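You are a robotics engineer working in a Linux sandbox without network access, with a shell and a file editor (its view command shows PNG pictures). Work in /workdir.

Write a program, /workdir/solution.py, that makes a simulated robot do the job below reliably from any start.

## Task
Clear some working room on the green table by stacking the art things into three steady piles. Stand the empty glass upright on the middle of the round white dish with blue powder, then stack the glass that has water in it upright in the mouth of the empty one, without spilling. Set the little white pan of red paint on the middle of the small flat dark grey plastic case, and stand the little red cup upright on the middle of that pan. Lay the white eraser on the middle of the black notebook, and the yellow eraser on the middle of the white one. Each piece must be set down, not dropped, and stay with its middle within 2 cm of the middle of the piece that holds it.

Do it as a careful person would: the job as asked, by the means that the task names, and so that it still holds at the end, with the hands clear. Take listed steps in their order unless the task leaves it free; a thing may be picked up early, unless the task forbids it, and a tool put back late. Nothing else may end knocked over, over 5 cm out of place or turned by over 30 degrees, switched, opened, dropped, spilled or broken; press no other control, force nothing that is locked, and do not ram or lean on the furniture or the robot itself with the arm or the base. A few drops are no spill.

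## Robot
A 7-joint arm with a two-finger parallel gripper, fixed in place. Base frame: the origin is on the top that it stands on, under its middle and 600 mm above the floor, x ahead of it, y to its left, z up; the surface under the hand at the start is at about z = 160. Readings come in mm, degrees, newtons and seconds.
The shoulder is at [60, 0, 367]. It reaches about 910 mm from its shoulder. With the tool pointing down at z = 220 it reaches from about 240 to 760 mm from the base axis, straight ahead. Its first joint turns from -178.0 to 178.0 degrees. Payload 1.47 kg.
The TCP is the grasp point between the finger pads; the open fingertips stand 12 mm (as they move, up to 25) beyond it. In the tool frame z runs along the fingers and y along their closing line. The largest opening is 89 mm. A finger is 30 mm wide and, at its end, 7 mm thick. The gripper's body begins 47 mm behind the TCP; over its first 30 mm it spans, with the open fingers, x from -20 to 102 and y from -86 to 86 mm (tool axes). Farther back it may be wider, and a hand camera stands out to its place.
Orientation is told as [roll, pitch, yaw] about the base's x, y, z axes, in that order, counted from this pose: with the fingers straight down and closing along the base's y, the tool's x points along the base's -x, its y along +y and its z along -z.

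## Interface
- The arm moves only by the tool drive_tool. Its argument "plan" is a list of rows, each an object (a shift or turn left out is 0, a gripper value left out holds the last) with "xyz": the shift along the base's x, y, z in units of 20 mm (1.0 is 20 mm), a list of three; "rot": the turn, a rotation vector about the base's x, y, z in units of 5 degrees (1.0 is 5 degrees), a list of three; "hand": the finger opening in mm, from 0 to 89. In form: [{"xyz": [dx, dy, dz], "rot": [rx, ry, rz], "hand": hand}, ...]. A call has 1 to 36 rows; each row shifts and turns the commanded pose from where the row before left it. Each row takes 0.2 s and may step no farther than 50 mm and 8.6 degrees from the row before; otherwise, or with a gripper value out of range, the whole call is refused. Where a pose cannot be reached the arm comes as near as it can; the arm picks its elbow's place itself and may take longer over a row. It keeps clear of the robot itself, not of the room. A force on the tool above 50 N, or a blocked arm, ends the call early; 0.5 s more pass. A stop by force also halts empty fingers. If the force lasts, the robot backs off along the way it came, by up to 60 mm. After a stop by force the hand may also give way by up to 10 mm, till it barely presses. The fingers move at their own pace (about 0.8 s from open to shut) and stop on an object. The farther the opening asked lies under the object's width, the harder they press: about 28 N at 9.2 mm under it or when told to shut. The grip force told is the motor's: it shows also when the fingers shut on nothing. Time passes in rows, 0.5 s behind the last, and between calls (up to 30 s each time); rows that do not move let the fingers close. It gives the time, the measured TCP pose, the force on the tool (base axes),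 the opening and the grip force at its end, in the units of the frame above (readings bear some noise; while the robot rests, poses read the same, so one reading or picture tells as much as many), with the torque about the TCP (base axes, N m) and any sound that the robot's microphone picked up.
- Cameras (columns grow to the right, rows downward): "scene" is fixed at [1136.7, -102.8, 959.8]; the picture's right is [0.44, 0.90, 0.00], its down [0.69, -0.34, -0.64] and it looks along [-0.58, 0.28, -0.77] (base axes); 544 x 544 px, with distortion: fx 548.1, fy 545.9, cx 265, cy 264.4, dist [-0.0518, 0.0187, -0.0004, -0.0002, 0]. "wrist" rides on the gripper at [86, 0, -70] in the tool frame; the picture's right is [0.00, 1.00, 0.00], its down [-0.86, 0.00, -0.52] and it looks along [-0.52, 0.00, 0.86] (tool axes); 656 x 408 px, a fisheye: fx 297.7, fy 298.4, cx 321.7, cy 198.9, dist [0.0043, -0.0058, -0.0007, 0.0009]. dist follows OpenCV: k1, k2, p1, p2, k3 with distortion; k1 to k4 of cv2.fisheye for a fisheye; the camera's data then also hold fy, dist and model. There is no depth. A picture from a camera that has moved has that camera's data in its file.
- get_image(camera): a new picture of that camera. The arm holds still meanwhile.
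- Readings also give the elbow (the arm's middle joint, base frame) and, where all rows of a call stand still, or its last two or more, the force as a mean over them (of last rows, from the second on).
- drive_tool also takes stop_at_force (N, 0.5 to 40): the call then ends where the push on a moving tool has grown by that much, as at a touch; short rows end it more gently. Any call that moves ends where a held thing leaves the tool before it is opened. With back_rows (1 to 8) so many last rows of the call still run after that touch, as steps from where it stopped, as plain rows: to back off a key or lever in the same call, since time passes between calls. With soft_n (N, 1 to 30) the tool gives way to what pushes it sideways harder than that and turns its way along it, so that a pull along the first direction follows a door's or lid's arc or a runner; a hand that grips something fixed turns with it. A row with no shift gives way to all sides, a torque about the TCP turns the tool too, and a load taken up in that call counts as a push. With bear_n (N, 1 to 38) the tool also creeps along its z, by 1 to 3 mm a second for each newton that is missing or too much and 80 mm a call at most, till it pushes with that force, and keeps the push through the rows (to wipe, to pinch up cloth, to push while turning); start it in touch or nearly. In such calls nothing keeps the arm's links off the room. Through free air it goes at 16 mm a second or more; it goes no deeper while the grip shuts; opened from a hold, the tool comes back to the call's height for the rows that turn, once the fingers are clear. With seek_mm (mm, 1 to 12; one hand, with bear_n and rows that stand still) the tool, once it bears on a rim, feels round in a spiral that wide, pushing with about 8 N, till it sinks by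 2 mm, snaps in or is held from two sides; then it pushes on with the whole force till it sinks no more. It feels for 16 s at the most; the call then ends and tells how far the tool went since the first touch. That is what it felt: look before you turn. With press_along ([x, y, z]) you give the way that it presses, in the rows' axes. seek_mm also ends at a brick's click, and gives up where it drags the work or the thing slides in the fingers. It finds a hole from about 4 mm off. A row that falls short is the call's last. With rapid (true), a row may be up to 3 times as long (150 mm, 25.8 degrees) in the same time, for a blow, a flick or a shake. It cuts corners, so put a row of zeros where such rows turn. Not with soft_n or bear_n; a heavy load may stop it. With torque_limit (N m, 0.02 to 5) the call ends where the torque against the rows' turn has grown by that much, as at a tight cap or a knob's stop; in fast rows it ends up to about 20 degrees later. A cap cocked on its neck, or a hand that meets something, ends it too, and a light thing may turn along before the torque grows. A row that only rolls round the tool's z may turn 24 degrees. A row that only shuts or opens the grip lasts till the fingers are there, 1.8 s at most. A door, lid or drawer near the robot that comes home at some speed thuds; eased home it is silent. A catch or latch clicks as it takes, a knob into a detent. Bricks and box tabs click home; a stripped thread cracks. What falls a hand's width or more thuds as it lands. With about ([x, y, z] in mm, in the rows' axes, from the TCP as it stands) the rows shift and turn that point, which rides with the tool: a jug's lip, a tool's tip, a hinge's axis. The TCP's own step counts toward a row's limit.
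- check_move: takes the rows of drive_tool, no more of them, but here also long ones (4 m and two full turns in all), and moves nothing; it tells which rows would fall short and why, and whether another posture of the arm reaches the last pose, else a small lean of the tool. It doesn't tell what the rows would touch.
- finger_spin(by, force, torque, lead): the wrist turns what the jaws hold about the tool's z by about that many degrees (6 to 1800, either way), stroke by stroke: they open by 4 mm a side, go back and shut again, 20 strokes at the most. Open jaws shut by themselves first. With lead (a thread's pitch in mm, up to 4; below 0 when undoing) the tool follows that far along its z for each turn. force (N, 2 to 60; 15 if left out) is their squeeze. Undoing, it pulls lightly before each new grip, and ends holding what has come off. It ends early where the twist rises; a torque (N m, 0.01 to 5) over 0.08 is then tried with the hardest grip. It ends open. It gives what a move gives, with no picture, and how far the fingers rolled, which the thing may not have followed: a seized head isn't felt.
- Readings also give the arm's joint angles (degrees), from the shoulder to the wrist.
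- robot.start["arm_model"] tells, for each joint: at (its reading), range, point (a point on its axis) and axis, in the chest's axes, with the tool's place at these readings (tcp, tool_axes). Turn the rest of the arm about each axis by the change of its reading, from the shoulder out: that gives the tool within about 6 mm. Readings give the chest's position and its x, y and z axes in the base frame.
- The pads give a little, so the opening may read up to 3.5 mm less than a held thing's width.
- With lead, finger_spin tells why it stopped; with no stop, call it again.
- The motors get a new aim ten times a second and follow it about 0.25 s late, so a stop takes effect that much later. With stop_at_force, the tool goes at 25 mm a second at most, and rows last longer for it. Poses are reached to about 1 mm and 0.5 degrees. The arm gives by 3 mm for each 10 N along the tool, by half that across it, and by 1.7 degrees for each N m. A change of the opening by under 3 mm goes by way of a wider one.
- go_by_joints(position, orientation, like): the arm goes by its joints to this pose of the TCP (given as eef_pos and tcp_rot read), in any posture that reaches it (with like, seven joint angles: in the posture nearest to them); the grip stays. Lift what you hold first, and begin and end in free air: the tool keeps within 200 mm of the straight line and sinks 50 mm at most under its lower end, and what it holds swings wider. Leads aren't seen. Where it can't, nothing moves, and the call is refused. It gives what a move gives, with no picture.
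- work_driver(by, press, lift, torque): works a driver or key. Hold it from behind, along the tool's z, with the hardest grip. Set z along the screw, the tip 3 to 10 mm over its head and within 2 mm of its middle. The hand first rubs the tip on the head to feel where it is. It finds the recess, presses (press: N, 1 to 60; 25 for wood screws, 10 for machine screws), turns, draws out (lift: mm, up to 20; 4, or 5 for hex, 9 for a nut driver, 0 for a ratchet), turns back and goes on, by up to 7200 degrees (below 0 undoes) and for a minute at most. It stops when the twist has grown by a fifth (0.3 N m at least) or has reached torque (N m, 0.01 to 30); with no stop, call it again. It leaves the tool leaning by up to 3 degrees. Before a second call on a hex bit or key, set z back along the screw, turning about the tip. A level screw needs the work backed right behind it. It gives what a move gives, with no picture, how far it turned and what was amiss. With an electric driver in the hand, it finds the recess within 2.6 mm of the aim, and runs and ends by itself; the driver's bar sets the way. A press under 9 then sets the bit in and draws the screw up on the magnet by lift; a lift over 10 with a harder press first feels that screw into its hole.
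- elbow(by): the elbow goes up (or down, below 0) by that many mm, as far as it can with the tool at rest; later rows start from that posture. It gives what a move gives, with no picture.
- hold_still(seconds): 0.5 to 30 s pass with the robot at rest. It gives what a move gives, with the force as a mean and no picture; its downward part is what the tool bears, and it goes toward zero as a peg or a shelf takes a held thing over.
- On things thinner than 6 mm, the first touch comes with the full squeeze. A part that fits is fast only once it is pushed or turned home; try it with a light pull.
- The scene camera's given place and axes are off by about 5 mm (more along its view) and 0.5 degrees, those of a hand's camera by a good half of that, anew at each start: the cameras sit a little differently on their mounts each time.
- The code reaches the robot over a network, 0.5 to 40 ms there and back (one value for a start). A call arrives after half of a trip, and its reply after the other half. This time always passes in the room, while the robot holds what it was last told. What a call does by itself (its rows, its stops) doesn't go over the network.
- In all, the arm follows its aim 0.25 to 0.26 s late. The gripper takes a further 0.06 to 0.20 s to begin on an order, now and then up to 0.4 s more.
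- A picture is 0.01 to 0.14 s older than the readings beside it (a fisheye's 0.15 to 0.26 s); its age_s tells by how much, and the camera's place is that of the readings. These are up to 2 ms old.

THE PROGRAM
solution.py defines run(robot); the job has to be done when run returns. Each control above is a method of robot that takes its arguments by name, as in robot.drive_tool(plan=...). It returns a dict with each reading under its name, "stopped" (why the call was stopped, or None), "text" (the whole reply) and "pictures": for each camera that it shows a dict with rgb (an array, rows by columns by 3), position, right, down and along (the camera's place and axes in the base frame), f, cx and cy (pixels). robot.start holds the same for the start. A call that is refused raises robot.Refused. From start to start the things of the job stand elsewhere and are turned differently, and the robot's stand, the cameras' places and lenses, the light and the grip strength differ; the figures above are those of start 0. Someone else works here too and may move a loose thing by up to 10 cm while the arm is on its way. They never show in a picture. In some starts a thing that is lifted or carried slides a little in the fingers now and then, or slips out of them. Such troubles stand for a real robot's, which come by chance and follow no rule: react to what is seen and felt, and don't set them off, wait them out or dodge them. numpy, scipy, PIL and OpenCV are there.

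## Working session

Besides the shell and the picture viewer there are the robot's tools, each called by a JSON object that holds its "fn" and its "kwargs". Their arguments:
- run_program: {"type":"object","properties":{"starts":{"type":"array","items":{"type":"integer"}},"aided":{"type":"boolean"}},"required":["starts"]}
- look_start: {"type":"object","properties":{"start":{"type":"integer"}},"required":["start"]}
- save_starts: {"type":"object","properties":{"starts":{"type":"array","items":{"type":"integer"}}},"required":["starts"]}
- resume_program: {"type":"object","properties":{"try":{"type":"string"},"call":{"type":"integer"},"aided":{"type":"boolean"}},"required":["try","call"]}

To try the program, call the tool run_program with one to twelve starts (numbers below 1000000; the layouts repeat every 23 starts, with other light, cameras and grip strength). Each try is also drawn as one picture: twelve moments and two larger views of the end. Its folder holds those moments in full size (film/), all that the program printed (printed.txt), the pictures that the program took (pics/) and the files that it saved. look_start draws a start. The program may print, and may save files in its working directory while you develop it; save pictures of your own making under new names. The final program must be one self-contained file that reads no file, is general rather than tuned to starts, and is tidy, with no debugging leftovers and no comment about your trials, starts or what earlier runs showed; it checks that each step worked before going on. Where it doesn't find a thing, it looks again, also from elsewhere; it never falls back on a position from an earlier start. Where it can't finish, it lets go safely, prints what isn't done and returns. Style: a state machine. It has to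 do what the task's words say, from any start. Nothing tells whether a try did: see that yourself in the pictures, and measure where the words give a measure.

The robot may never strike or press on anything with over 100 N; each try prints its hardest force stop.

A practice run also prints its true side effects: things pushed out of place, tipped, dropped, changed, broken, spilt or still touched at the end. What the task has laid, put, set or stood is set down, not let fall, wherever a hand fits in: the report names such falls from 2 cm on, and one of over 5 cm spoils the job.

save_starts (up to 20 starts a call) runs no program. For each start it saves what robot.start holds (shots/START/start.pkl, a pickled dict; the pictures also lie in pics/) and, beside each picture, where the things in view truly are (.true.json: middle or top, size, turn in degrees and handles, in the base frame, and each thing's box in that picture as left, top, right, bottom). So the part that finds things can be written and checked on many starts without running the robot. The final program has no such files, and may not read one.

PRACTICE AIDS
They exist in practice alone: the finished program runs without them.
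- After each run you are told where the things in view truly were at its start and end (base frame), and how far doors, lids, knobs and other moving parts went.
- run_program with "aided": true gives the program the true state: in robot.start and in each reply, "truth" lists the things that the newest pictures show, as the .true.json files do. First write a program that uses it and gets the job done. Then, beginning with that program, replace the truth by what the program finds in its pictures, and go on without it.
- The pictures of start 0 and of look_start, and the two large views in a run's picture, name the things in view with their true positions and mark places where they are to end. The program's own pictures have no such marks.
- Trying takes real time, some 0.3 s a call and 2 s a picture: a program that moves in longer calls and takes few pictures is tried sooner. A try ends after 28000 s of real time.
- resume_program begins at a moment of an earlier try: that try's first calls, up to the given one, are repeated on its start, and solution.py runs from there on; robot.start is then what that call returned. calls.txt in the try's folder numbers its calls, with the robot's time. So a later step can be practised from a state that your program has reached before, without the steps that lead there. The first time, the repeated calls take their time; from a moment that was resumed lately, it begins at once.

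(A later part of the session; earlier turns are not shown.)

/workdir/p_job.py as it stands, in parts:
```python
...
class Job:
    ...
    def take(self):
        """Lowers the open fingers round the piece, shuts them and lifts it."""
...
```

{"fn": "run_program", "kwargs": {"starts": [81,82,83,84,85,86,87,88,89,90,91,94], "aided": true}}

```text
start 81: the program ran to its end; ended at 501 s after 218 calls; force stops 0; side effects: none; picture: runs/016_start81/film.png
truly, at the start (base frame, mm): spare glass middle [851.0, -397.0, 206.0], turned 46.0 degrees; chalk powder dish middle [742.0, -308.0, 165.0], turned -58.0 degrees; water glass middle [708.0, -531.0, 206.0], turned -81.0 degrees; watercolour pan middle [583.0, -275.0, 166.0], turned 172.0 degrees; chalk case middle [594.0, -170.0, 165.0], turned 135.0 degrees; mixing cup middle [610.0, -371.0, 170.0], turned -118.0 degrees; sleeved eraser middle [642.0, -238.0, 166.0], turned 135.0 degrees; notebook middle [687.0, 13.0, 167.0], turned -179.0 degrees; soft art eraser middle [399.0, -190.0, 166.0], turned 135.0 degrees; electric pencil sharpener plug middle [350.0, -286.0, 175.0], turned 135.0 degrees
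truly, at the end (base frame, mm): spare glass middle [742.0, -309.0, 215.0], turned 48.0 degrees; chalk powder dish middle [742.0, -308.0, 165.0], turned -58.0 degrees; water glass middle [742.0, -308.0, 289.0], turned -56.0 degrees; watercolour pan middle [595.0, -171.0, 178.0], turned 135.0 degrees; chalk case middle [594.0, -170.0, 165.0], turned 135.0 degrees; mixing cup middle [598.0, -174.0, 193.0], turned 127.0 degrees; sleeved eraser middle [681.0, 9.0, 179.0], turned -89.0 degrees; notebook middle [687.0, 13.0, 167.0], turned -179.0 degrees; soft art eraser middle [681.0, 8.0, 191.0], turned -90.0 degrees; electric pencil sharpener plug middle [350.0, -286.0, 175.0], turned 135.0 degrees; electric pencil sharpener cord middle [445.0, -326.0, 168.0]; chalk case lid middle [594.0, -170.0, 171.0], turned to -0.0 degrees (shut 0.0, open 140.0); light box power button middle [283.0, -346.0, 182.0], slid to -0.0 (shut 0.0, open 2.0); electric pencil sharpener middle [534.0, -456.0, 216.0], turned 135.0 degrees; shavings drawer middle [550.0, -440.0, 186.0], turned 135.0 degrees
truly, parts that move: chalk case lid turns from 0 (shut) to 140 (open) degrees: -0 at the start, -0 to -0 on the way, -0 at the end; light box power button slides from 0 (shut) to 2 (open) mm: -0 at the start, -0 to -0 on the way, -0 at the end
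CHECK: the paint pan is 19 mm off the middle of the grey case
CHECK: the paint pan is 13 mm off the middle of the grey case
CHECK: the paint pan is 14 mm off the middle of the grey case
CHECK: the paint pan is 14 mm off the middle of the grey case
CHECK: the paint pan is 13 mm off the middle of the grey case
All three piles stand.
pics 52 real 1019 cpu 100

start 82: the program ran to its end; ended at 434 s after 175 calls; force stops 0; side effects: none; picture: runs/016_start82/film.png
truly, at the start (base frame, mm): spare glass middle [695.0, 353.0, 206.0], turned 16.0 degrees; chalk powder dish middle [839.0, 232.0, 165.0], turned -68.0 degrees; water glass middle [936.0, -85.0, 206.0], turned 135.0 degrees; watercolour pan middle [399.0, 122.0, 166.0], turned -86.0 degrees; chalk case middle [543.0, 317.0, 165.0], turned -40.0 degrees; mixing cup middle [727.0, 253.0, 170.0], turned -178.0 degrees; sleeved eraser middle [624.0, 176.0, 166.0], turned 180.0 degrees; notebook middle [517.0, 488.0, 167.0], turned -87.0 degrees; soft art eraser middle [430.0, 228.0, 166.0], turned 180.0 degrees
truly, at the end (base frame, mm): spare glass middle [841.0, 232.0, 215.0], turned 3.0 degrees; chalk powder dish middle [839.0, 232.0, 165.0], turned -68.0 degrees; water glass middle [840.0, 231.0, 288.0], turned 158.0 degrees; watercolour pan middle [542.0, 316.0, 178.0], turned 140.0 degrees; chalk case middle [542.0, 317.0, 165.0], turned -40.0 degrees; mixing cup middle [727.0, 253.0, 170.0], turned -178.0 degrees; sleeved eraser middle [518.0, 488.0, 179.0], turned -177.0 degrees; notebook middle [517.0, 488.0, 167.0], turned -87.0 degrees; soft art eraser middle [518.0, 487.0, 191.0], turned -177.0 degrees; electric pencil sharpener plug middle [450.0, 45.0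, 175.0], turned 180.0 degrees; electric pencil sharpener cord middle [545.0, 84.0, 168.0]; chalk case lid middle [542.0, 317.0, 171.0], turned to -0.0 degrees (shut 0.0, open 140.0); light box power button middle [445.0, -45.0, 182.0], slid to -0.0 (shut 0.0, open 2.0); electric pencil sharpener middle [700.0, 55.0, 216.0], turned 180.0 degrees; shavings drawer middle [700.0, 77.0, 186.0], turned 180.0 degrees
truly, parts that move: chalk case lid turns from 0 (shut) to 140 (open) degrees: -0 at the start, -0 to -0 on the way, -0 at the end; light box power button slides from 0 (shut) to 2 (open) mm: -0 at the start, -0 to -0 on the way, -0 at the end
CHECK: the paint pan is 22 mm off the middle of the grey case
TAKE: the fingers met something 15 mm short of the paint pan
TAKE: the fingers met something 4 mm short of the paint pan
TAKE: the fingers did not close on the paint pan
APPROACH: the paint pan is seen at ever new places
APPROACH: the paint pan is seen at ever new places
APPROACH: the paint pan is seen at ever new places
Not done: the paint pan is not on the grey case.
Not done: the red cup is not on the paint pan.
pics 52 real 874 cpu 144

start 83: the program ran to its end; ended at 89 s after 32 calls; force stops 0; side effects: none; picture: runs/016_start83/film.png
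truly, at the start (base frame, mm): spare glass middle [584.0, 286.0, 206.0], turned 175.0 degrees; chalk powder dish middle [879.0, 236.0, 165.0], turned 23.0 degrees; water glass middle [720.0, 237.0, 206.0], turned 84.0 degrees; watercolour pan middle [446.0, 203.0, 166.0], turned -151.0 degrees; chalk case middle [556.0, 158.0, 165.0], turned -7.0 degrees; mixing cup middle [482.0, 331.0, 170.0], turned 157.0 degrees; sleeved eraser middle [677.0, 153.0, 166.0], turned 180.0 degrees; notebook middle [506.0, 498.0, 167.0], turned 76.0 degrees; soft art eraser middle [388.0, 287.0, 166.0], turned 180.0 degrees
truly, at the end (base frame, mm): spare glass middle [584.0, 286.0, 206.0], turned 175.0 degrees; chalk powder dish middle [879.0, 236.0, 165.0], turned 23.0 degrees; water glass middle [720.0, 237.0, 206.0], turned 84.0 degrees; watercolour pan middle [446.0, 203.0, 166.0], turned -151.0 degrees; chalk case middle [556.0, 158.0, 165.0], turned -7.0 degrees; mixing cup middle [482.0, 331.0, 170.0], turned 157.0 degrees; sleeved eraser middle [677.0, 153.0, 166.0], turned 180.0 degrees; notebook middle [506.0, 498.0, 167.0], turned 76.0 degrees; soft art eraser middle [388.0, 287.0, 166.0], turned 180.0 degrees; chalk case lid middle [556.0, 158.0, 171.0], turned to -0.0 degrees (shut 0.0, open 140.0); electric pencil sharpener cord middle [545.0, 84.0, 168.0]; wad of shavings middle [686.0, 84.0, 174.0], turned 180.0 degrees; shavings drawer middle [700.0, 77.0, 186.0], turned 180.0 degrees; electric pencil sharpener middle [700.0, 55.0, 216.0], turned 180.0 degrees; wad of shavings middle [716.0, 82.0, 174.0], turned 180.0 degrees; electric pencil sharpener plug middle [450.0, 45.0, 175.0], turned 180.0 degrees
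truly, parts that move: chalk case lid turns from 0 (shut) to 140 (open) degrees: -0 at the start, -0 to -0 on the way, -0 at the end; light box power button slides from 0 (shut) to 2 (open) mm: -0 at the start, -0 to -0 on the way, -0 at the end
CARRY: there is no way for the arm
CARRY: there is no way for the arm
CARRY: there is no way for the arm
CARRY: there is no way for the arm
CARRY: there is no way for the arm
CARRY: there is no way for the arm
CARRY: there is no way for the arm
APPROACH: there is no way for the arm
APPROACH: there is no way for the arm
APPROACH: there is no way for the arm
APPROACH: there is no way for the arm
APPROACH: there is no way for the arm
APPROACH: there is no way for the arm
APPROACH: there is no way for the arm
APPROACH: there is no way for the arm
APPROACH: there is no way for the arm
APPROACH: there is no way for the arm
APPROACH: there is no way for the arm
APPROACH: there is no way for the arm
APPROACH: there is no way for the arm
APPROACH: there is no way for the arm
PARK: there is no way for the arm
Not done: the empty glass is not on the dish.
Not done: the glass of water is not on the empty glass.
Not done: the paint pan is not on the grey case.
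Not done: the red cup is not on the paint pan.
Not done: the white eraser is not on the notebook.
Not done: the yellow eraser is not on the white eraser.
pics 9 real 407 cpu 76

start 84: the program ran to its end; ended at 620 s after 292 calls; force stops 0; side effects: none; picture: runs/016_start84/film.png
truly, at the start (base frame, mm): spare glass middle [784.0, 344.0, 206.0], turned -15.0 degrees; chalk powder dish middle [740.0, 220.0, 165.0], turned -180.0 degrees; water glass middle [951.0, -80.0, 206.0], turned -137.0 degrees; watercolour pan middle [463.0, 290.0, 166.0], turned -165.0 degrees; chalk case middle [566.0, 287.0, 165.0], turned -54.0 degrees; mixing cup middle [402.0, 132.0, 170.0], turned -61.0 degrees; sleeved eraser middle [587.0, 212.0, 166.0], turned -180.0 degrees; notebook middle [495.0, 472.0, 167.0], turned 37.0 degrees; soft art eraser middle [405.0, 243.0, 166.0], turned 180.0 degrees; light box power button middle [445.0, -45.0, 182.0], slid to -0.0 (shut 0.0, open 2.0); electric pencil sharpener plug middle [450.0, 45.0, 175.0], turned -180.0 degrees; electric pencil sharpener cord middle [545.0, 84.0, 168.0]; spray bottle trigger middle [143.0, -196.0, 225.0], turned to -0.0 degrees (shut 0.0, open 20.0); electric pencil sharpener middle [700.0, 55.0, 216.0], turned -180.0 degrees; light box middle [610.0, -185.0, 171.0], turned -180.0 degrees
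truly, at the end (base frame, mm): spare glass middle [736.0, 223.0, 215.0], turned -33.0 degrees; chalk powder dish middle [740.0, 220.0, 165.0], turned 180.0 degrees; water glass middle [736.0, 223.0, 288.0], turned -114.0 degrees; watercolour pan middle [567.0, 285.0, 178.0], turned 126.0 degrees; chalk case middle [566.0, 287.0, 165.0], turned -54.0 degrees; mixing cup middle [402.0, 132.0, 170.0], turned -61.0 degrees; sleeved eraser middle [403.0, 243.0, 166.0], turned -180.0 degrees; notebook middle [495.0, 472.0, 167.0], turned 37.0 degrees; soft art eraser middle [405.0, 244.0, 178.0], turned -1.0 degrees; electric pencil sharpener plug middle [450.0, 45.0, 175.0], turned -180.0 degrees; electric pencil sharpener cord middle [545.0, 84.0, 168.0]; light box power button middle [445.0, -45.0, 182.0], slid to -0.0 (shut 0.0, open 2.0); chalk case lid middle [566.0, 287.0, 171.0], turned to -0.0 degrees (shut 0.0, open 140.0); electric pencil sharpener middle [700.0, 55.0, 216.0], turned -180.0 degrees; shavings drawer middle [700.0, 78.0, 186.0], turned 180.0 degrees
truly, parts that move: light box power button slides from 0 (shut) to 2 (open) mm: -0 at the start, -0 to -0 on the way, -0 at the end; spray bottle trigger turns from 0 (shut) to 20 (open) degrees: -0 at the start, -0 to -0 on the way, -0 at the end; chalk case lid turns from 0 (shut) to 140 (open) degrees: -0 at the start, -0 to -0 on the way, -0 at the end
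NEST: the glass of water did not settle in the empty glass
NEST: the glass of water did not settle in the empty glass
NEST: the glass of water did not settle in the empty glass
CHECK: the paint pan is 18 mm off the middle of the grey case
CHECK: the paint pan is 18 mm off the middle of the grey case
CHECK: the paint pan is 21 mm off the middle of the grey case
APPROACH: the paint pan is seen at ever new places
APPROACH: the paint pan is seen at ever new places
APPROACH: the paint pan is seen at ever new places
APPROACH: the paint pan is seen at ever new places
CHECK: the yellow eraser is 142 mm off the middle of the white eraser
CARRY: the white eraser is no longer on the notebook
APPROACH: the white eraser is not to be seen
Not done: the paint pan is not on the grey case.
Not done: the red cup is not on the paint pan.
Not done: the white eraser is not on the notebook.
Not done: the yellow eraser is not on the white eraser.
pics 93 real 1352 cpu 168

start 85: the program ran to its end; ended at 321 s after 140 calls; force stops 0; side effects: none; picture: runs/016_start85/film.png
truly, at the start (base frame, mm): spare glass middle [861.0, 337.0, 206.0], turned -128.0 degrees; chalk powder dish middle [714.0, 255.0, 165.0], turned 2.0 degrees; water glass middle [909.0, 202.0, 206.0], turned -89.0 degrees; watercolour pan middle [444.0, 174.0, 166.0], turned 140.0 degrees; chalk case middle [603.0, 268.0, 165.0], turned 51.0 degrees; mixing cup middle [519.0, 225.0, 170.0], turned 19.0 degrees; sleeved eraser middle [564.0, 151.0, 166.0], turned 180.0 degrees; notebook middle [515.0, 429.0, 167.0], turned -4.0 degrees; soft art eraser middle [471.0, 292.0, 166.0], turned 180.0 degrees; electric pencil sharpener plug middle [450.0, 45.0, 175.0], turned 180.0 degrees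; light box power button middle [445.0, -45.0, 182.0], slid to -0.0 (shut 0.0, open 2.0); electric pencil sharpener cord middle [545.0, 84.0, 168.0]; electric pencil sharpener middle [700.0, 55.0, 216.0], turned 180.0 degrees
truly, at the end (base frame, mm): spare glass middle [714.0, 255.0, 215.0], turned -130.0 degrees; chalk powder dish middle [714.0, 255.0, 165.0], turned 2.0 degrees; water glass middle [714.0, 255.0, 288.0], turned -81.0 degrees; watercolour pan middle [605.0, 270.0, 178.0], turned -132.0 degrees; chalk case middle [603.0, 268.0, 165.0], turned 51.0 degrees; mixing cup middle [606.0, 271.0, 193.0], turned 49.0 degrees; sleeved eraser middle [519.0, 430.0, 179.0], turned 86.0 degrees; notebook middle [515.0, 429.0, 167.0], turned -4.0 degrees; soft art eraser middle [518.0, 431.0, 191.0], turned 87.0 degrees; electric pencil sharpener plug middle [450.0, 45.0, 175.0], turned 180.0 degrees; electric pencil sharpener cord middle [545.0, 84.0, 168.0]; light box power button middle [445.0, -45.0, 182.0], slid to -0.0 (shut 0.0, open 2.0); electric pencil sharpener middle [700.0, 55.0, 216.0], turned 180.0 degrees; chalk case lid middle [603.0, 268.0, 171.0], turned to -0.0 degrees (shut 0.0, open 140.0); shavings drawer middle [700.0, 77.0, 186.0], turned 180.0 degrees
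truly, parts that move: light box power button slides from 0 (shut) to 2 (open) mm: -0 at the start, -0 to -0 on the way, -0 at the end; chalk case lid turns from 0 (shut) to 140 (open) degrees: -0 at the start, -0 to -0 on the way, -0 at the end
TAKE: the fingers did not close on the red cup
All three piles stand.
pics 34 real 732 cpu 89

start 86: the program ran to its end; ended at 299 s after 125 calls; force stops 0; side effects: none; picture: runs/016_start86/film.png
truly, at the start (base frame, mm): spare glass middle [680.0, 310.0, 206.0], turned 180.0 degrees; chalk powder dish middle [833.0, 279.0, 165.0], turned 19.0 degrees; water glass middle [941.0, -142.0, 206.0], turned -164.0 degrees; watercolour pan middle [406.0, 164.0, 166.0], turned 25.0 degrees; chalk case middle [537.0, 215.0, 165.0], turned 177.0 degrees; mixing cup middle [558.0, 153.0, 170.0], turned 35.0 degrees; sleeved eraser middle [641.0, 231.0, 166.0], turned 180.0 degrees; notebook middle [521.0, 421.0, 167.0], turned -8.0 degrees; soft art eraser middle [386.0, 390.0, 166.0], turned 180.0 degrees
truly, at the end (base frame, mm): spare glass middle [834.0, 280.0, 215.0], turned 171.0 degrees; chalk powder dish middle [833.0, 279.0, 165.0], turned 19.0 degrees; water glass middle [834.0, 280.0, 289.0], turned -135.0 degrees; watercolour pan middle [538.0, 215.0, 178.0], turned -3.0 degrees; chalk case middle [537.0, 215.0, 165.0], turned 177.0 degrees; mixing cup middle [540.0, 215.0, 193.0], turned 173.0 degrees; sleeved eraser middle [525.0, 421.0, 179.0], turned -99.0 degrees; notebook middle [521.0, 421.0, 167.0], turned -8.0 degrees; soft art eraser middle [525.0, 420.0, 191.0], turned -99.0 degrees; electric pencil sharpener plug middle [450.0, -5.0, 175.0], turned 180.0 degrees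; electric pencil sharpener cord middle [545.0, 34.0, 168.0]; chalk case lid middle [537.0, 215.0, 171.0], turned to -0.0 degrees (shut 0.0, open 140.0); light box power button middle [445.0, -95.0, 182.0], slid to -0.0 (shut 0.0, open 2.0); electric pencil sharpener middle [700.0, 5.0, 216.0], turned 180.0 degrees; shavings drawer middle [700.0, 27.0, 186.0], turned 180.0 degrees
truly, parts that move: chalk case lid turns from 0 (shut) to 140 (open) degrees: -0 at the start, -0 to -0 on the way, -0 at the end; light box power button slides from 0 (shut) to 2 (open) mm: -0 at the start, -0 to -0 on the way, -0 at the end
All three piles stand.
pics 33 real 652 cpu 75

start 87: the program ran to its end; ended at 576 s after 234 calls; force stops 0; side effects: none; picture: runs/016_start87/film.png
truly, at the start (base frame, mm): spare glass middle [726.0, 288.0, 206.0], turned 104.0 degrees; chalk powder dish middle [860.0, 310.0, 165.0], turned -79.0 degrees; water glass middle [922.0, -25.0, 206.0], turned -173.0 degrees; watercolour pan middle [499.0, 293.0, 166.0], turned -28.0 degrees; chalk case middle [671.0, 197.0, 165.0], turned 154.0 degrees; mixing cup middle [487.0, 220.0, 170.0], turned 23.0 degrees; sleeved eraser middle [586.0, 181.0, 166.0], turned 180.0 degrees; notebook middle [460.0, 469.0, 167.0], turned 143.0 degrees; soft art eraser middle [420.0, 146.0, 166.0], turned 180.0 degrees; light box power button middle [445.0, -45.0, 182.0], slid to -0.0 (shut 0.0, open 2.0); electric pencil sharpener plug middle [450.0, 45.0, 175.0], turned 180.0 degrees; spray bottle trigger middle [142.0, -196.0, 225.0], turned to -0.0 degrees (shut 0.0, open 20.0)
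truly, at the end (base frame, mm): spare glass middle [862.0, 310.0, 215.0], turned 101.0 degrees; chalk powder dish middle [860.0, 310.0, 165.0], turned -79.0 degrees; water glass middle [862.0, 309.0, 288.0], turned -150.0 degrees; watercolour pan middle [671.0, 197.0, 178.0], turned 153.0 degrees; chalk case middle [671.0, 197.0, 165.0], turned 154.0 degrees; mixing cup middle [487.0, 220.0, 170.0], turned 23.0 degrees; sleeved eraser middle [459.0, 472.0, 179.0], turned -128.0 degrees; notebook middle [460.0, 469.0, 167.0], turned 143.0 degrees; soft art eraser middle [458.0, 472.0, 191.0], turned -129.0 degrees; electric pencil sharpener plug middle [450.0, 45.0, 175.0], turned 180.0 degrees; electric pencil sharpener cord middle [545.0, 84.0, 168.0]; light box power button middle [445.0, -45.0, 182.0], slid to -0.0 (shut 0.0, open 2.0); electric pencil sharpener middle [700.0, 55.0, 216.0], turned 180.0 degrees; chalk case lid middle [671.0, 197.0, 171.0], turned to -0.0 degrees (shut 0.0, open 140.0); shavings drawer middle [700.0, 77.0, 186.0], turned 180.0 degrees
truly, parts that move: light box power button slides from 0 (shut) to 2 (open) mm: -0 at the start, -0 to -0 on the way, -0 at the end; spray bottle trigger turns from 0 (shut) to 20 (open) degrees: -0 at the start, -0 to -0 on the way, -0 at the end; chalk case lid turns from 0 (shut) to 140 (open) degrees: -0 at the start, -0 to -0 on the way, -0 at the end
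TAKE: the fingers met something 6 mm short of the paint pan
CHECK: the paint pan is 14 mm off the middle of the grey case
CHECK: the paint pan is 19 mm off the middle of the grey case
APPROACH: the paint pan is seen at ever new places
APPROACH: the paint pan is seen at ever new places
APPROACH: the paint pan is seen at ever new places
APPROACH: the paint pan is seen at ever new places
Not done: the paint pan is not on the grey case.
Not done: the red cup is not on the paint pan.
pics 58 real 1123 cpu 151

start 88: the program ran to its end; ended at 298 s after 128 calls; force stops 0; side effects: none; picture: runs/016_start88/film.png
truly, at the start (base frame, mm): spare glass middle [713.0, 346.0, 206.0], turned -24.0 degrees; chalk powder dish middle [811.0, 214.0, 165.0], turned 73.0 degrees; water glass middle [906.0, 49.0, 206.0], turned -82.0 degrees; watercolour pan middle [417.0, 133.0, 166.0], turned -161.0 degrees; chalk case middle [579.0, 276.0, 165.0], turned -136.0 degrees; mixing cup middle [508.0, 287.0, 170.0], turned 66.0 degrees; sleeved eraser middle [619.0, 149.0, 166.0], turned 180.0 degrees; notebook middle [472.0, 452.0, 167.0], turned -92.0 degrees; soft art eraser middle [597.0, 338.0, 166.0], turned 180.0 degrees; electric pencil sharpener plug middle [450.0, 45.0, 175.0], turned 180.0 degrees; light box power button middle [445.0, -45.0, 182.0], slid to -0.0 (shut 0.0, open 2.0); electric pencil sharpener cord middle [545.0, 84.0, 168.0]; electric pencil sharpener middle [700.0, 55.0, 216.0], turned 180.0 degrees; chalk case lid middle [579.0, 276.0, 171.0], turned to -0.0 degrees (shut 0.0, open 140.0); shavings drawer middle [700.0, 77.0, 186.0], turned 180.0 degrees; glue cap middle [260.0, -70.0, 76.0], turned 180.0 degrees
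truly, at the end (base frame, mm): spare glass middle [812.0, 214.0, 215.0], turned -35.0 degrees; chalk powder dish middle [811.0, 214.0, 165.0], turned 73.0 degrees; water glass middle [812.0, 215.0, 288.0], turned -69.0 degrees; watercolour pan middle [577.0, 278.0, 178.0], turned 45.0 degrees; chalk case middle [579.0, 276.0, 165.0], turned -136.0 degrees; mixing cup middle [579.0, 277.0, 193.0], turned 44.0 degrees; sleeved eraser middle [472.0, 451.0, 179.0], turned 178.0 degrees; notebook middle [472.0, 452.0, 167.0], turned -92.0 degrees; soft art eraser middle [471.0, 448.0, 191.0], turned 177.0 degrees; electric pencil sharpener plug middle [450.0, 45.0, 175.0], turned 180.0 degrees; electric pencil sharpener cord middle [545.0, 84.0, 168.0]; chalk case lid middle [579.0, 276.0, 171.0], turned to -0.0 degrees (shut 0.0, open 140.0); light box power button middle [445.0, -45.0, 182.0], slid to -0.0 (shut 0.0, open 2.0); electric pencil sharpener middle [700.0, 55.0, 216.0], turned 180.0 degrees; shavings drawer middle [700.0, 77.0, 186.0], turned 180.0 degrees
truly, parts that move: light box power button slides from 0 (shut) to 2 (open) mm: -0 at the start, -0 to -0 on the way, -0 at the end; chalk case lid turns from 0 (shut) to 140 (open) degrees: -0 at the start, -0 to -0 on the way, -0 at the end
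All three piles stand.
pics 32 real 688 cpu 86

start 89: the program ran to its end; ended at 340 s after 145 calls; force stops 0; side effects: none; picture: runs/016_start89/film.png
truly, at the start (base frame, mm): spare glass middle [680.0, 360.0, 206.0], turned -180.0 degrees; chalk powder dish middle [819.0, 274.0, 165.0], turned -123.0 degrees; water glass middle [913.0, -42.0, 206.0], turned 111.0 degrees; watercolour pan middle [607.0, 268.0, 166.0], turned -150.0 degrees; chalk case middle [540.0, 300.0, 165.0], turned -180.0 degrees; mixing cup middle [530.0, 173.0, 170.0], turned -21.0 degrees; sleeved eraser middle [754.0, 149.0, 166.0], turned -180.0 degrees; notebook middle [555.0, 528.0, 167.0], turned 179.0 degrees; soft art eraser middle [388.0, 121.0, 166.0], turned -180.0 degrees; chalk case lid middle [540.0, 300.0, 171.0], turned to -0.0 degrees (shut 0.0, open 140.0)
truly, at the end (base frame, mm): spare glass middle [818.0, 276.0, 215.0], turned 170.0 degrees; chalk powder dish middle [819.0, 274.0, 165.0], turned -123.0 degrees; water glass middle [818.0, 276.0, 288.0], turned 134.0 degrees; watercolour pan middle [541.0, 300.0, 178.0], turned -180.0 degrees; chalk case middle [540.0, 300.0, 165.0], turned 180.0 degrees; mixing cup middle [542.0, 301.0, 193.0], turned 0.0 degrees; sleeved eraser middle [551.0, 528.0, 179.0], turned -105.0 degrees; notebook middle [555.0, 528.0, 167.0], turned 179.0 degrees; soft art eraser middle [550.0, 529.0, 191.0], turned -105.0 degrees; electric pencil sharpener plug middle [450.0, 45.0, 175.0], turned -180.0 degrees; electric pencil sharpener cord middle [545.0, 84.0, 168.0]; chalk case lid middle [540.0, 300.0, 171.0], turned to -0.0 degrees (shut 0.0, open 140.0); light box power button middle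 [445.0, -45.0, 182.0], slid to -0.0 (shut 0.0, open 2.0); electric pencil sharpener middle [700.0, 55.0, 216.0], turned -180.0 degrees; shavings drawer middle [700.0, 78.0, 186.0], turned 180.0 degrees
truly, parts that move: chalk case lid turns from 0 (shut) to 140 (open) degrees: -0 at the start, -0 to -0 on the way, -0 at the end; light box power button slides from 0 (shut) to 2 (open) mm: -0 at the start, -0 to -0 on the way, -0 at the end
CHECK: the paint pan is 14 mm off the middle of the grey case
All three piles stand.
pics 36 real 724 cpu 83

start 90: the program ran to its end; ended at 303 s after 135 calls; force stops 0; side effects: none; picture: runs/016_start90/film.png
truly, at the start (base frame, mm): spare glass middle [680.0, 310.0, 206.0], turned 180.0 degrees; chalk powder dish middle [817.0, 272.0, 165.0], turned 115.0 degrees; water glass middle [809.0, 79.0, 206.0], turned -3.0 degrees; watercolour pan middle [456.0, 261.0, 166.0], turned 20.0 degrees; chalk case middle [595.0, 266.0, 165.0], turned 146.0 degrees; mixing cup middle [570.0, 124.0, 170.0], turned -146.0 degrees; sleeved eraser middle [604.0, 207.0, 166.0], turned 180.0 degrees; notebook middle [598.0, 492.0, 167.0], turned 95.0 degrees; soft art eraser middle [520.0, 279.0, 166.0], turned 180.0 degrees
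truly, at the end (base frame, mm): spare glass middle [817.0, 273.0, 215.0], turned 173.0 degrees; chalk powder dish middle [817.0, 272.0, 165.0], turned 115.0 degrees; water glass middle [817.0, 273.0, 288.0], turned 16.0 degrees; watercolour pan middle [596.0, 267.0, 178.0], turned -33.0 degrees; chalk case middle [595.0, 266.0, 165.0], turned 146.0 degrees; mixing cup middle [599.0, 269.0, 193.0], turned 147.0 degrees; sleeved eraser middle [598.0, 493.0, 179.0], turned -174.0 degrees; notebook middle [598.0, 492.0, 167.0], turned 95.0 degrees; soft art eraser middle [599.0, 494.0, 191.0], turned -174.0 degrees; electric pencil sharpener plug middle [450.0, -5.0, 175.0], turned 180.0 degrees; electric pencil sharpener cord middle [545.0, 34.0, 168.0]; chalk case lid middle [595.0, 266.0, 171.0], turned to -0.0 degrees (shut 0.0, open 140.0); electric pencil sharpener middle [700.0, 5.0, 216.0], turned 180.0 degrees; light box power button middle [445.0, -95.0, 182.0], slid to -0.0 (shut 0.0, open 2.0); shavings drawer middle [700.0, 27.0, 186.0], turned 180.0 degrees
truly, parts that move: chalk case lid turns from 0 (shut) to 140 (open) degrees: -0 at the start, -0 to -0 on the way, -0 at the end; light box power button slides from 0 (shut) to 2 (open) mm: -0 at the start, -0 to -0 on the way, -0 at the end
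TAKE: the fingers did not close on the red cup
All three piles stand.
pics 34 real 714 cpu 89

start 91: the program ran to its end; ended at 395 s after 171 calls; force stops 0; side effects: chalk case was pushed out of place; picture: runs/016_start91/film.png
truly, at the start (base frame, mm): spare glass middle [753.0, 292.0, 206.0], turned -21.0 degrees; chalk powder dish middle [881.0, 187.0, 165.0], turned 11.0 degrees; water glass middle [846.0, 23.0, 206.0], turned 153.0 degrees; watercolour pan middle [489.0, 241.0, 166.0], turned 178.0 degrees; chalk case middle [566.0, 252.0, 165.0], turned 107.0 degrees; mixing cup middle [397.0, 174.0, 170.0], turned 139.0 degrees; sleeved eraser middle [638.0, 192.0, 166.0], turned 180.0 degrees; notebook middle [519.0, 460.0, 167.0], turned 9.0 degrees; soft art eraser middle [530.0, 109.0, 166.0], turned 180.0 degrees; electric pencil sharpener plug middle [450.0, -5.0, 175.0], turned 180.0 degrees; light box power button middle [445.0, -95.0, 182.0], slid to -0.0 (shut 0.0, open 2.0); spray bottle trigger middle [142.0, -246.0, 225.0], turned to -0.0 degrees (shut 0.0, open 20.0)
truly, at the end (base frame, mm): spare glass middle [882.0, 186.0, 215.0], turned -32.0 degrees; chalk powder dish middle [881.0, 187.0, 165.0], turned 11.0 degrees; water glass middle [882.0, 186.0, 288.0], turned 165.0 degrees; watercolour pan middle [483.0, 240.0, 178.0], turned -3.0 degrees; chalk case middle [482.0, 240.0, 165.0], turned 177.0 degrees; mixing cup middle [397.0, 174.0, 170.0], turned 139.0 degrees; sleeved eraser middle [521.0, 459.0, 179.0], turned -81.0 degrees; notebook middle [519.0, 460.0, 167.0], turned 9.0 degrees; soft art eraser middle [520.0, 459.0, 191.0], turned 99.0 degrees; electric pencil sharpener plug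 middle [450.0, -5.0, 175.0], turned 180.0 degrees; chalk case lid middle [482.0, 240.0, 171.0], turned to -0.0 degrees (shut 0.0, open 140.0); electric pencil sharpener cord middle [545.0, 34.0, 168.0]; light box power button middle [445.0, -95.0, 182.0], slid to -0.0 (shut 0.0, open 2.0); electric pencil sharpener middle [700.0, 5.0, 216.0], turned 180.0 degrees; shavings drawer middle [700.0, 27.0, 186.0], turned 180.0 degrees
truly, parts that move: light box power button slides from 0 (shut) to 2 (open) mm: -0 at the start, -0 to -0 on the way, -0 at the end; spray bottle trigger turns from 0 (shut) to 20 (open) degrees: -0 at the start, -0 to -0 on the way, -0 at the end; chalk case lid turns from 0 (shut) to 140 (open) degrees: -0 at the start, -0 to 0.2 on the way, -0 at the end
CHECK: the paint pan is 19 mm off the middle of the grey case
TAKE: the fingers met something 6 mm short of the paint pan
CARRY: the grey case is not to be seen
Not done: the paint pan is not on the grey case.
Not done: the red cup is not on the paint pan.
pics 49 real 797 cpu 101

start 94: the program ran to its end; ended at 287 s after 127 calls; force stops 0; side effects: none; picture: runs/016_start94/film.png
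truly, at the start (base frame, mm): spare glass middle [778.0, -297.0, 206.0], turned 148.0 degrees; chalk powder dish middle [688.0, -392.0, 165.0], turned -97.0 degrees; water glass middle [839.0, -426.0, 206.0], turned 146.0 degrees; watercolour pan middle [443.0, -175.0, 166.0], turned -179.0 degrees; chalk case middle [485.0, -269.0, 165.0], turned 40.0 degrees; mixing cup middle [573.0, -219.0, 170.0], turned 135.0 degrees; sleeved eraser middle [549.0, -291.0, 166.0], turned 135.0 degrees; notebook middle [677.0, -6.0, 167.0], turned 119.0 degrees; soft art eraser middle [533.0, -95.0, 166.0], turned 135.0 degrees
truly, at the end (base frame, mm): spare glass middle [689.0, -393.0, 215.0], turned 123.0 degrees; chalk powder dish middle [688.0, -393.0, 165.0], turned -97.0 degrees; water glass middle [689.0, -393.0, 288.0], turned 152.0 degrees; watercolour pan middle [486.0, -267.0, 178.0], turned -138.0 degrees; chalk case middle [485.0, -269.0, 165.0], turned 40.0 degrees; mixing cup middle [488.0, -266.0, 193.0], turned -135.0 degrees; sleeved eraser middle [678.0, -3.0, 179.0], turned -151.0 degrees; notebook middle [677.0, -6.0, 167.0], turned 119.0 degrees; soft art eraser middle [677.0, -3.0, 191.0], turned -150.0 degrees; electric pencil sharpener plug middle [350.0, -286.0, 175.0], turned 135.0 degrees; chalk case lid middle [485.0, -269.0, 171.0], turned to -0.0 degrees (shut 0.0, open 140.0); electric pencil sharpener cord middle [445.0, -326.0, 168.0]; light box power button middle [283.0, -346.0, 182.0], slid to -0.0 (shut 0.0, open 2.0); electric pencil sharpener middle [534.0, -456.0, 216.0], turned 135.0 degrees; shavings drawer middle [550.0, -440.0, 186.0], turned 135.0 degrees
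truly, parts that move: chalk case lid turns from 0 (shut) to 140 (open) degrees: -0 at the start, -0 to -0 on the way, -0 at the end; light box power button slides from 0 (shut) to 2 (open) mm: -0 at the start, -0 to -0 on the way, -0 at the end
All three piles stand.
pics 34 real 671 cpu 76
```

```bash
cd /workdir
for s in 81 82 84 85 86 87 88 89 90 91 94; do awk -v s=$s '/^CHECK/{c=1;n=0} /^(NEXT|RECOVER)/{c=0} c&&/sight/{n++; if(n>1&&!/False.*scores \[\]/) print s,$0}' runs/016_start$s/trace.txt | grep -v -E 'dish|notebook' | sed 's/  sight//;s/\[[0-9. ,-]*\] 1[0-9.]* err/err/' | head -3; done | cut -c1-80; grep -H -B1 TRUTH runs/016_start{85,90}/trace.txt | cut -c10-110; grep -A3 '^TAKE' runs/016_start83/trace.txt | head -2; grep -B2 -m1 '^CARRY' runs/016_start83/trace.txt | cut -c1-140; sed -n '/^NEST/,/^APPROACH/p' runs/016_start84/trace.txt | grep -E 'miss|SETB|TRUTH|sight|base|stopped in' | cut -c1-100 | sed 's/ahead.*//' | head -32;  grep -h -A3 'tilt.*ahead' runs/016_*/trace.txt | grep miss | tr -d '\n'
```

```text
81  grey case True err [-18.3, -4.8] scores [0.54]
81  grey case True err [4.7, -13.3] scores [0.54]
81  grey case True err [4.7, -13.8] scores [0.53]
82  empty glass False err [1.0, -0.4] scores [0.17]
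82  grey case True err [-7.7, -20.4] scores [0.58]
84  empty glass False err [-0.3, 0.8] scores [0.17]
84  grey case True err [1.9, -16.5] scores [0.59]
84  grey case True err [0.9, -16.0] scores [0.6]
86  grey case True err [2.0, -0.4] scores [0.57]
87  grey case True err [8.0, -13.0] scores [0.54]
87  grey case True err [-3.5, -17.5] scores [0.61]
89  grey case True err [11.6, -6.6] scores [0.53]
91  empty glass False err [2.0, 0.4] scores [0.17]
91  grey case True err [-1.1, -21.9] scores [0.54]
94  empty glass False err [-1.3, 0.8] scores [0.24]
start85/trace.txt-  #79 drive 186.8 [519.7, 226.0, 255.1] F [0.0, -0.4, 1.1] op 54.8 j [24.0, 4.0, 3.
start85/trace.txt:  TRUTH mixing cup [519.0, 225.0, 170.0] -> [461.0, 214.0, 170.0] tilt 0

start90/trace.txt-  #74 drive 169.9 [570.1, 124.4, 252.5] F [0.5, 0.5, -1.0] op 55.0 j [7.0, 15.0, 7.
start90/trace.txt:  TRUTH mixing cup [570.0, 124.0, 170.0] -> [613.0, 159.0, 170.0] tilt 0
TAKE empty glass
  plan [585.0, 286.2, 239.0, 28.6, 50.0] w 78.5 open 89.0 ahead 0 turn 0 room [55.0]
  #24 drive 68.6 [585.4, 286.5, 239.3] F [-0.7, -0.4, -0.2] op 79.4 j [26.0, 21.0, 3.0, 136.0, 3.0, -27.0, -3.0]   
  #25 drive 70.3 [585.8, 286.0, 268.3] F [1.5, -0.5, -3.1] op 79.4 j [26.0, 16.0, 3.0, 136.0, 3.0, -22.0, -3.0]   
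CARRY empty glass
  base [738.63, 221.63, 286.69] to holder [-0.22, -0.38] tilt [-0.0, -0.08] 
  base [738.28, 223.37, 272.24] to holder [-0.57, 1.37] tilt [-0.96, 0.08] 
  base [739.63, 221.75, 271.7] to holder [0.77, -0.26] tilt [-0.96, -0.16] 
  #55 drive 142.6 [728.6, 218.4, 339.6] F [0.1, 0.4, -2.9] op 78.0 j [18.0, 23.0, 1.0, 110.0, 0.0, -
  miss 13.3
  SETBACK the glass of water did not settle in the empty glass
  sight empty glass True [738.5, 222.6] 175.0 err [-1.5, 2.6] scores [0.62, 0.18]
  base [709.76, 308.03, 292.05] to holder [-28.75, 85.39] tilt [-0.74, 0.46] 
  base [739.86, 221.41, 286.67] to holder [1.0, -0.59] tilt [0.05, -0.33] 
  base [737.27, 221.75, 272.46] to holder [-1.59, -0.26] tilt [-1.22, -0.07] 
  base [738.39, 222.63, 271.43] to holder [-0.47, 0.62] tilt [-1.21, -0.0] 
  miss False
  SETBACK the glass of water did not settle in the empty glass
  sight empty glass True [735.7, 223.8] 175.0 err [-1.3, 2.8] scores [0.53, 0.17]
  base [711.97, 308.65, 293.74] to holder [-23.77, 84.88] tilt [-0.27, 0.16] 
  sight empty glass True [735.4, 224.6] 175.0 err [-1.6, 3.6] scores [0.65, 0.18]
  base [706.92, 310.83, 292.34] to holder [-28.52, 86.23] tilt [-0.74, 0.68] 
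  base [736.65, 222.88, 286.61] to holder [0.91, -0.9] tilt [0.12, -0.04] 
  base [735.08, 224.07, 271.52] to holder [-0.66, 0.29] tilt [-0.8, 0.22] 
  base [735.29, 223.89, 272.58] to holder [-0.45, 0.12] tilt [-0.76, 0.05] 
  #83 drive 183.5 [724.6, 220.8, 339.7] F [-0.3, 0.0, -1.8] op 78.0 j [21.0, 22.0, -1.0, 111.0, 9.0,
  miss 13.2
  SETBACK the glass of water did not settle in the empty glass
  sight empty glass True [735.7, 223.7] 175.0 err [-1.3, 1.7] scores [0.58, 0.17]
  base [708.67, 307.78, 292.62] to holder [-27.0, 84.09] tilt [-0.23, -0.92] 
  base [735.82, 223.48, 285.47] to holder [0.08, -0.29] tilt [-0.27, -0.29] 
  base [735.52, 224.86, 272.6] to holder [-0.21, 1.09] tilt [-0.99, -0.49] 
  base [735.0, 224.28, 272.8] to holder [-0.74, 0.51] tilt [-0.9, -0.31] 
  #96 drive 204.0 [725.6, 218.8, 321.0] F [0.2, -0.6, -2.2] op 78.0 j [20.0, 24.0, -0.0, 111.0, 13.0
  miss -5.6
  sight glass of water True [737.4, 222.5] 242.4 err [1.4, -0.5] scores [0.48]
  sight empty glass False [735.7, 223.8] 175.0 err [-0.3, 0.8] scores [0.17]
  miss 0.9  miss 0.1  miss 13.3  miss False  miss 13.2  miss -5.6  miss -4.9  miss 1.6  miss 0.6  miss 0.2  miss 6.7  miss 1.9  miss 7.2  miss 0.0
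```

```bash
cd /workdir && ls && wc -l p_*.py solution.py && cat p_head.py p_post.py p_arm.py
```

```text
ba.pkl
ba.py
data.py
dev.py
dump.py
ed.py
kin0.py
lib0.py
mk.sh
mont.py
mount.pkl
o.txt
o1.txt
o2.txt
p_arm.py
p_dev.py
p_eye.py
p_head.py
p_job.py
p_plan.py
p_post.py
p_world.py
pics
runs
shots
sim.py
solution.py
start0
sv.py
t.py
tc.py
tp.py
tr.sh
ts.py
v
vis0.py
    80 p_arm.py
    69 p_dev.py
   317 p_eye.py
    70 p_head.py
   391 p_job.py
   183 p_plan.py
    43 p_post.py
   160 p_world.py
  1313 solution.py
  2626 total
"""Stacks the art things on the green table into three piles.

Lengths are in mm and angles in degrees, in the robot's base frame.  A pose of the hand is
(x, y, z, heading, lean): the camera stands out towards the heading, the fingers lean from
straight down towards it, and their closing line is always level.
"""
from dataclasses import dataclass
from enum import Enum, auto
from itertools import product

import cv2
import numpy as np
from scipy import ndimage
from scipy.optimize import least_squares
from scipy.spatial.transform import Rotation

SHOULDER = np.array([60.0, 0.0, 367.0])
UP = np.array([0.0, 0.0, 1.0])
TOOL_DOWN = np.diag([-1.0, 1.0, -1.0])
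CAMERA_ON_TOOL = np.array([86.0, 0.0, -70.0])
CAMERA_AXES_ON_TOOL = np.array([[0, 1, 0], [-0.8563, 0, -0.5165], [-0.5165, 0, 0.8563]])
WIDE_OPEN = 89.0
NOMINAL_TABLE = 160.0
HOVER = 60.0
NEST_DEPTH = 19.0


def wrap(angle, period=360.0):
    return (angle + period / 2) % period - period / 2


def unit(angle):
    angle = np.radians(angle)
    return np.stack([np.cos(angle), np.sin(angle)], -1)


def bearing(xy):
    """Direction of a place as seen from the shoulder."""
    xy = np.asarray(xy)
    return np.degrees(np.arctan2(xy[..., 1] - SHOULDER[1], xy[..., 0] - SHOULDER[0]))


def tool_axes(pose):
    """Rotation matrices (tool to base) of one or many poses."""
    pose = np.asarray(pose, float)
    heading, lean = np.radians(pose[..., 3]), np.radians(pose[..., 4])
    ch, sh, cl, sl = np.cos(heading), np.sin(heading), np.cos(lean), np.sin(lean)
    x = np.stack([ch * cl, sh * cl, sl], -1)
    z = np.stack([ch * sl, sh * sl, -cl], -1)
    return np.stack([x, np.cross(z, x), z], -1)


def make_pose(xy, z, heading, lean):
    """A pose whose heading is counted within half a turn of the arm's own direction."""
    ahead = bearing(xy)
    return np.array([xy[0], xy[1], z, ahead + wrap(heading - ahead), lean], float)


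def raised(pose, by):
    return pose + np.array([0, 0, by, 0, 0])


def shifted(pose, ahead, aside, up):
    return pose + np.r_[ahead * unit(pose[3]) + aside * unit(pose[3] + 90), up, 0, 0]


def tip_depth(opening):
    """How far the fingertips stand beyond the TCP; they swing on 53.5 mm links."""
    return np.sqrt(53.5 ** 2 - (opening / 2 - 10) ** 2) - 28.5



class Posture:
    """Where the arm's links are at many poses, with the elbow up in the arm's plane."""

    UPPER_ARM, UPPER_BEND = np.hypot(293, 52.5), np.arctan2(52.5, 293)
    FOREARM, FORE_BEND = np.hypot(342.5, 77.5), np.arctan2(77.5, 342.5)
    WRIST_BACK, WRIST_ASIDE = 247.0, 76.0
    # With the upper arm upright and the wrist at this angle, joints 1, 3, 5 and 7 all aim at one point.
    SINGULAR_WRIST = -9.0

    def __init__(self, poses):
        axes, zeros = tool_axes(poses), np.zeros(len(poses))
        along = axes[:, :, 2]
        self.flange = poses[:, :3] - self.WRIST_BACK * along
        azimuth = bearing(self.flange)
        out = np.c_[unit(azimuth), zeros]
        offset = np.cross(np.cross(UP, out), along)
        offset /= np.linalg.norm(offset, axis=1)[:, None]
        self.hinge, self.wrist = np.cross(along, offset), self.flange + self.WRIST_ASIDE * offset
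        span = np.linalg.norm(self.wrist - SHOULDER, axis=1)
        rise = np.arcsin((self.wrist[:, 2] - SHOULDER[2]) / span)
        upper = rise + self._corner(self.UPPER_ARM, span, self.FOREARM) + self.UPPER_BEND
        fore = rise - self._corner(self.FOREARM, span, self.UPPER_ARM) - self.FORE_BEND
        self.forearm = out * np.cos(fore)[:, None] + UP * np.sin(fore)[:, None]
        self.in_reach = span < self.UPPER_ARM + self.FOREARM - 2.5
        self.joints = np.c_[azimuth, 90 - np.degrees(upper), zeros, np.degrees(upper - fore), zeros,
                            self._turn(self.forearm, along, self.hinge), self._turn(self.hinge, -axes[:, :, 1], along)]

    @staticmethod
    def _corner(a, b, opposite):
        return np.arccos(np.clip((a * a + b * b - opposite * opposite) / (2 * a * b), -1, 1))

    @staticmethod
    def _turn(a, b, axis):
        return np.degrees(np.arctan2((np.cross(a, b) * axis).sum(1), (a * b).sum(1)))

    @property
    def feasible(self):
        """In reach, inside the joints' limits, and away from where the arm cannot hold still sideways."""
        _, shoulder, _, elbow, _, wrist, roll = self.joints.T
        regular = np.hypot(shoulder, wrist - self.SINGULAR_WRIST) > 13
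        return self.in_reach & regular & (elbow < 160) & (np.abs(roll) < 160)

class Arm:
    """Drives the robot along poses and keeps track of the pose that it was last told."""

    def __init__(self, robot):
        self.robot = robot
        self.reading = robot.start
        self.aim = None
        self.aim_axes = None

    @property
    def position(self):
        return np.array(self.reading["eef_pos"], float)

    @property
    def axes(self):
        return Rotation.from_euler("xyz", self.reading["tcp_rot"], degrees=True).as_matrix() @ TOOL_DOWN

    @property
    def opening(self):
        return self.reading["opening"]

    @property
    def pose(self):
        x, y, z = self.axes.T
        heading = np.degrees(np.arctan2(y[0], -y[1]))
        return make_pose(self.position, self.position[2], heading, np.degrees(np.arctan2(x[2], -z[2])))

    def adopt_reading(self):
        self.aim, self.aim_axes = self.pose, self.axes

    def unfold(self, pose):
        """Goes to a pose by the joints, into the posture with the elbow up."""
        orientation = Rotation.from_matrix(tool_axes(pose) @ TOOL_DOWN).as_euler("xyz", degrees=True)
        self.reading = self.robot.go_by_joints(position=pose[:3].tolist(), orientation=orientation.tolist(),
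                                               like=Posture(pose[None]).joints[0].tolist())
        self.adopt_reading()

    def move(self, goal, speed=150.0, touch=None):
        """Moves in a straight line, easing in and out; returns why it was stopped, or None."""
        start = self.aim.copy()
        change = goal - start
        seconds = max(np.linalg.norm(change[:3]) / min(speed, 150), np.hypot(*change[3:]) / min(0.2 * speed + 8, 26))
        count = int(np.ceil(seconds / 0.2)) + 1
        share = np.linspace(0, 1, count + 1)[1:]
        if touch is None:
            share = (1 - np.cos(np.pi * share)) / 2
        poses = start + share[:, None] * change
        for first in range(0, count, 35):
            stopped = self._drive(poses[first:first + 35], touch)
            if stopped:
                return stopped
        return None

    def _drive(self, poses, touch):
        rows, place, axes = [], self.aim[:3], self.aim_axes
        for pose in poses:
            turn = Rotation.from_matrix(tool_axes(pose) @ axes.T).as_rotvec(degrees=True)
            rows.append({"xyz": ((pose[:3] - place) / 20).tolist(), "rot": (turn / 5).tolist()})
            place, axes = pose[:3], tool_axes(pose)
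        options = {} if touch is None else {"stop_at_force": touch}
        self.reading = self.robot.drive_tool(plan=rows + [{"xyz": [0, 0, 0]}], **options)
        miss = self.position - place
        stopped = self.reading["stopped"] or ("fell short" if np.linalg.norm(miss) > 6 else None)
        if stopped:
            self.adopt_reading()
        else:
            # The readings scatter round the commanded pose, so only a part of the miss is believed.
            twist = Rotation.from_matrix(self.axes @ axes.T).as_rotvec()
            self.aim = poses[-1] + np.r_[0.25 * miss, 0, 0]
            self.aim_axes = Rotation.from_rotvec(0.25 * twist).as_matrix() @ axes
        return stopped

    def set_opening(self, opening):
        self.reading = self.robot.drive_tool(plan=[{"hand": float(np.clip(opening, 0, WIDE_OPEN))}])

    def ease_down(self):
        """Bears lightly straight down and feels round in a small spiral until the load sinks."""
        self.reading = self.robot.drive_tool(plan=[{"xyz": [0, 0, 0]}] * 3, bear_n=4, seek_mm=2, press_along=[0, 0, -1])
        self.adopt_reading()
```

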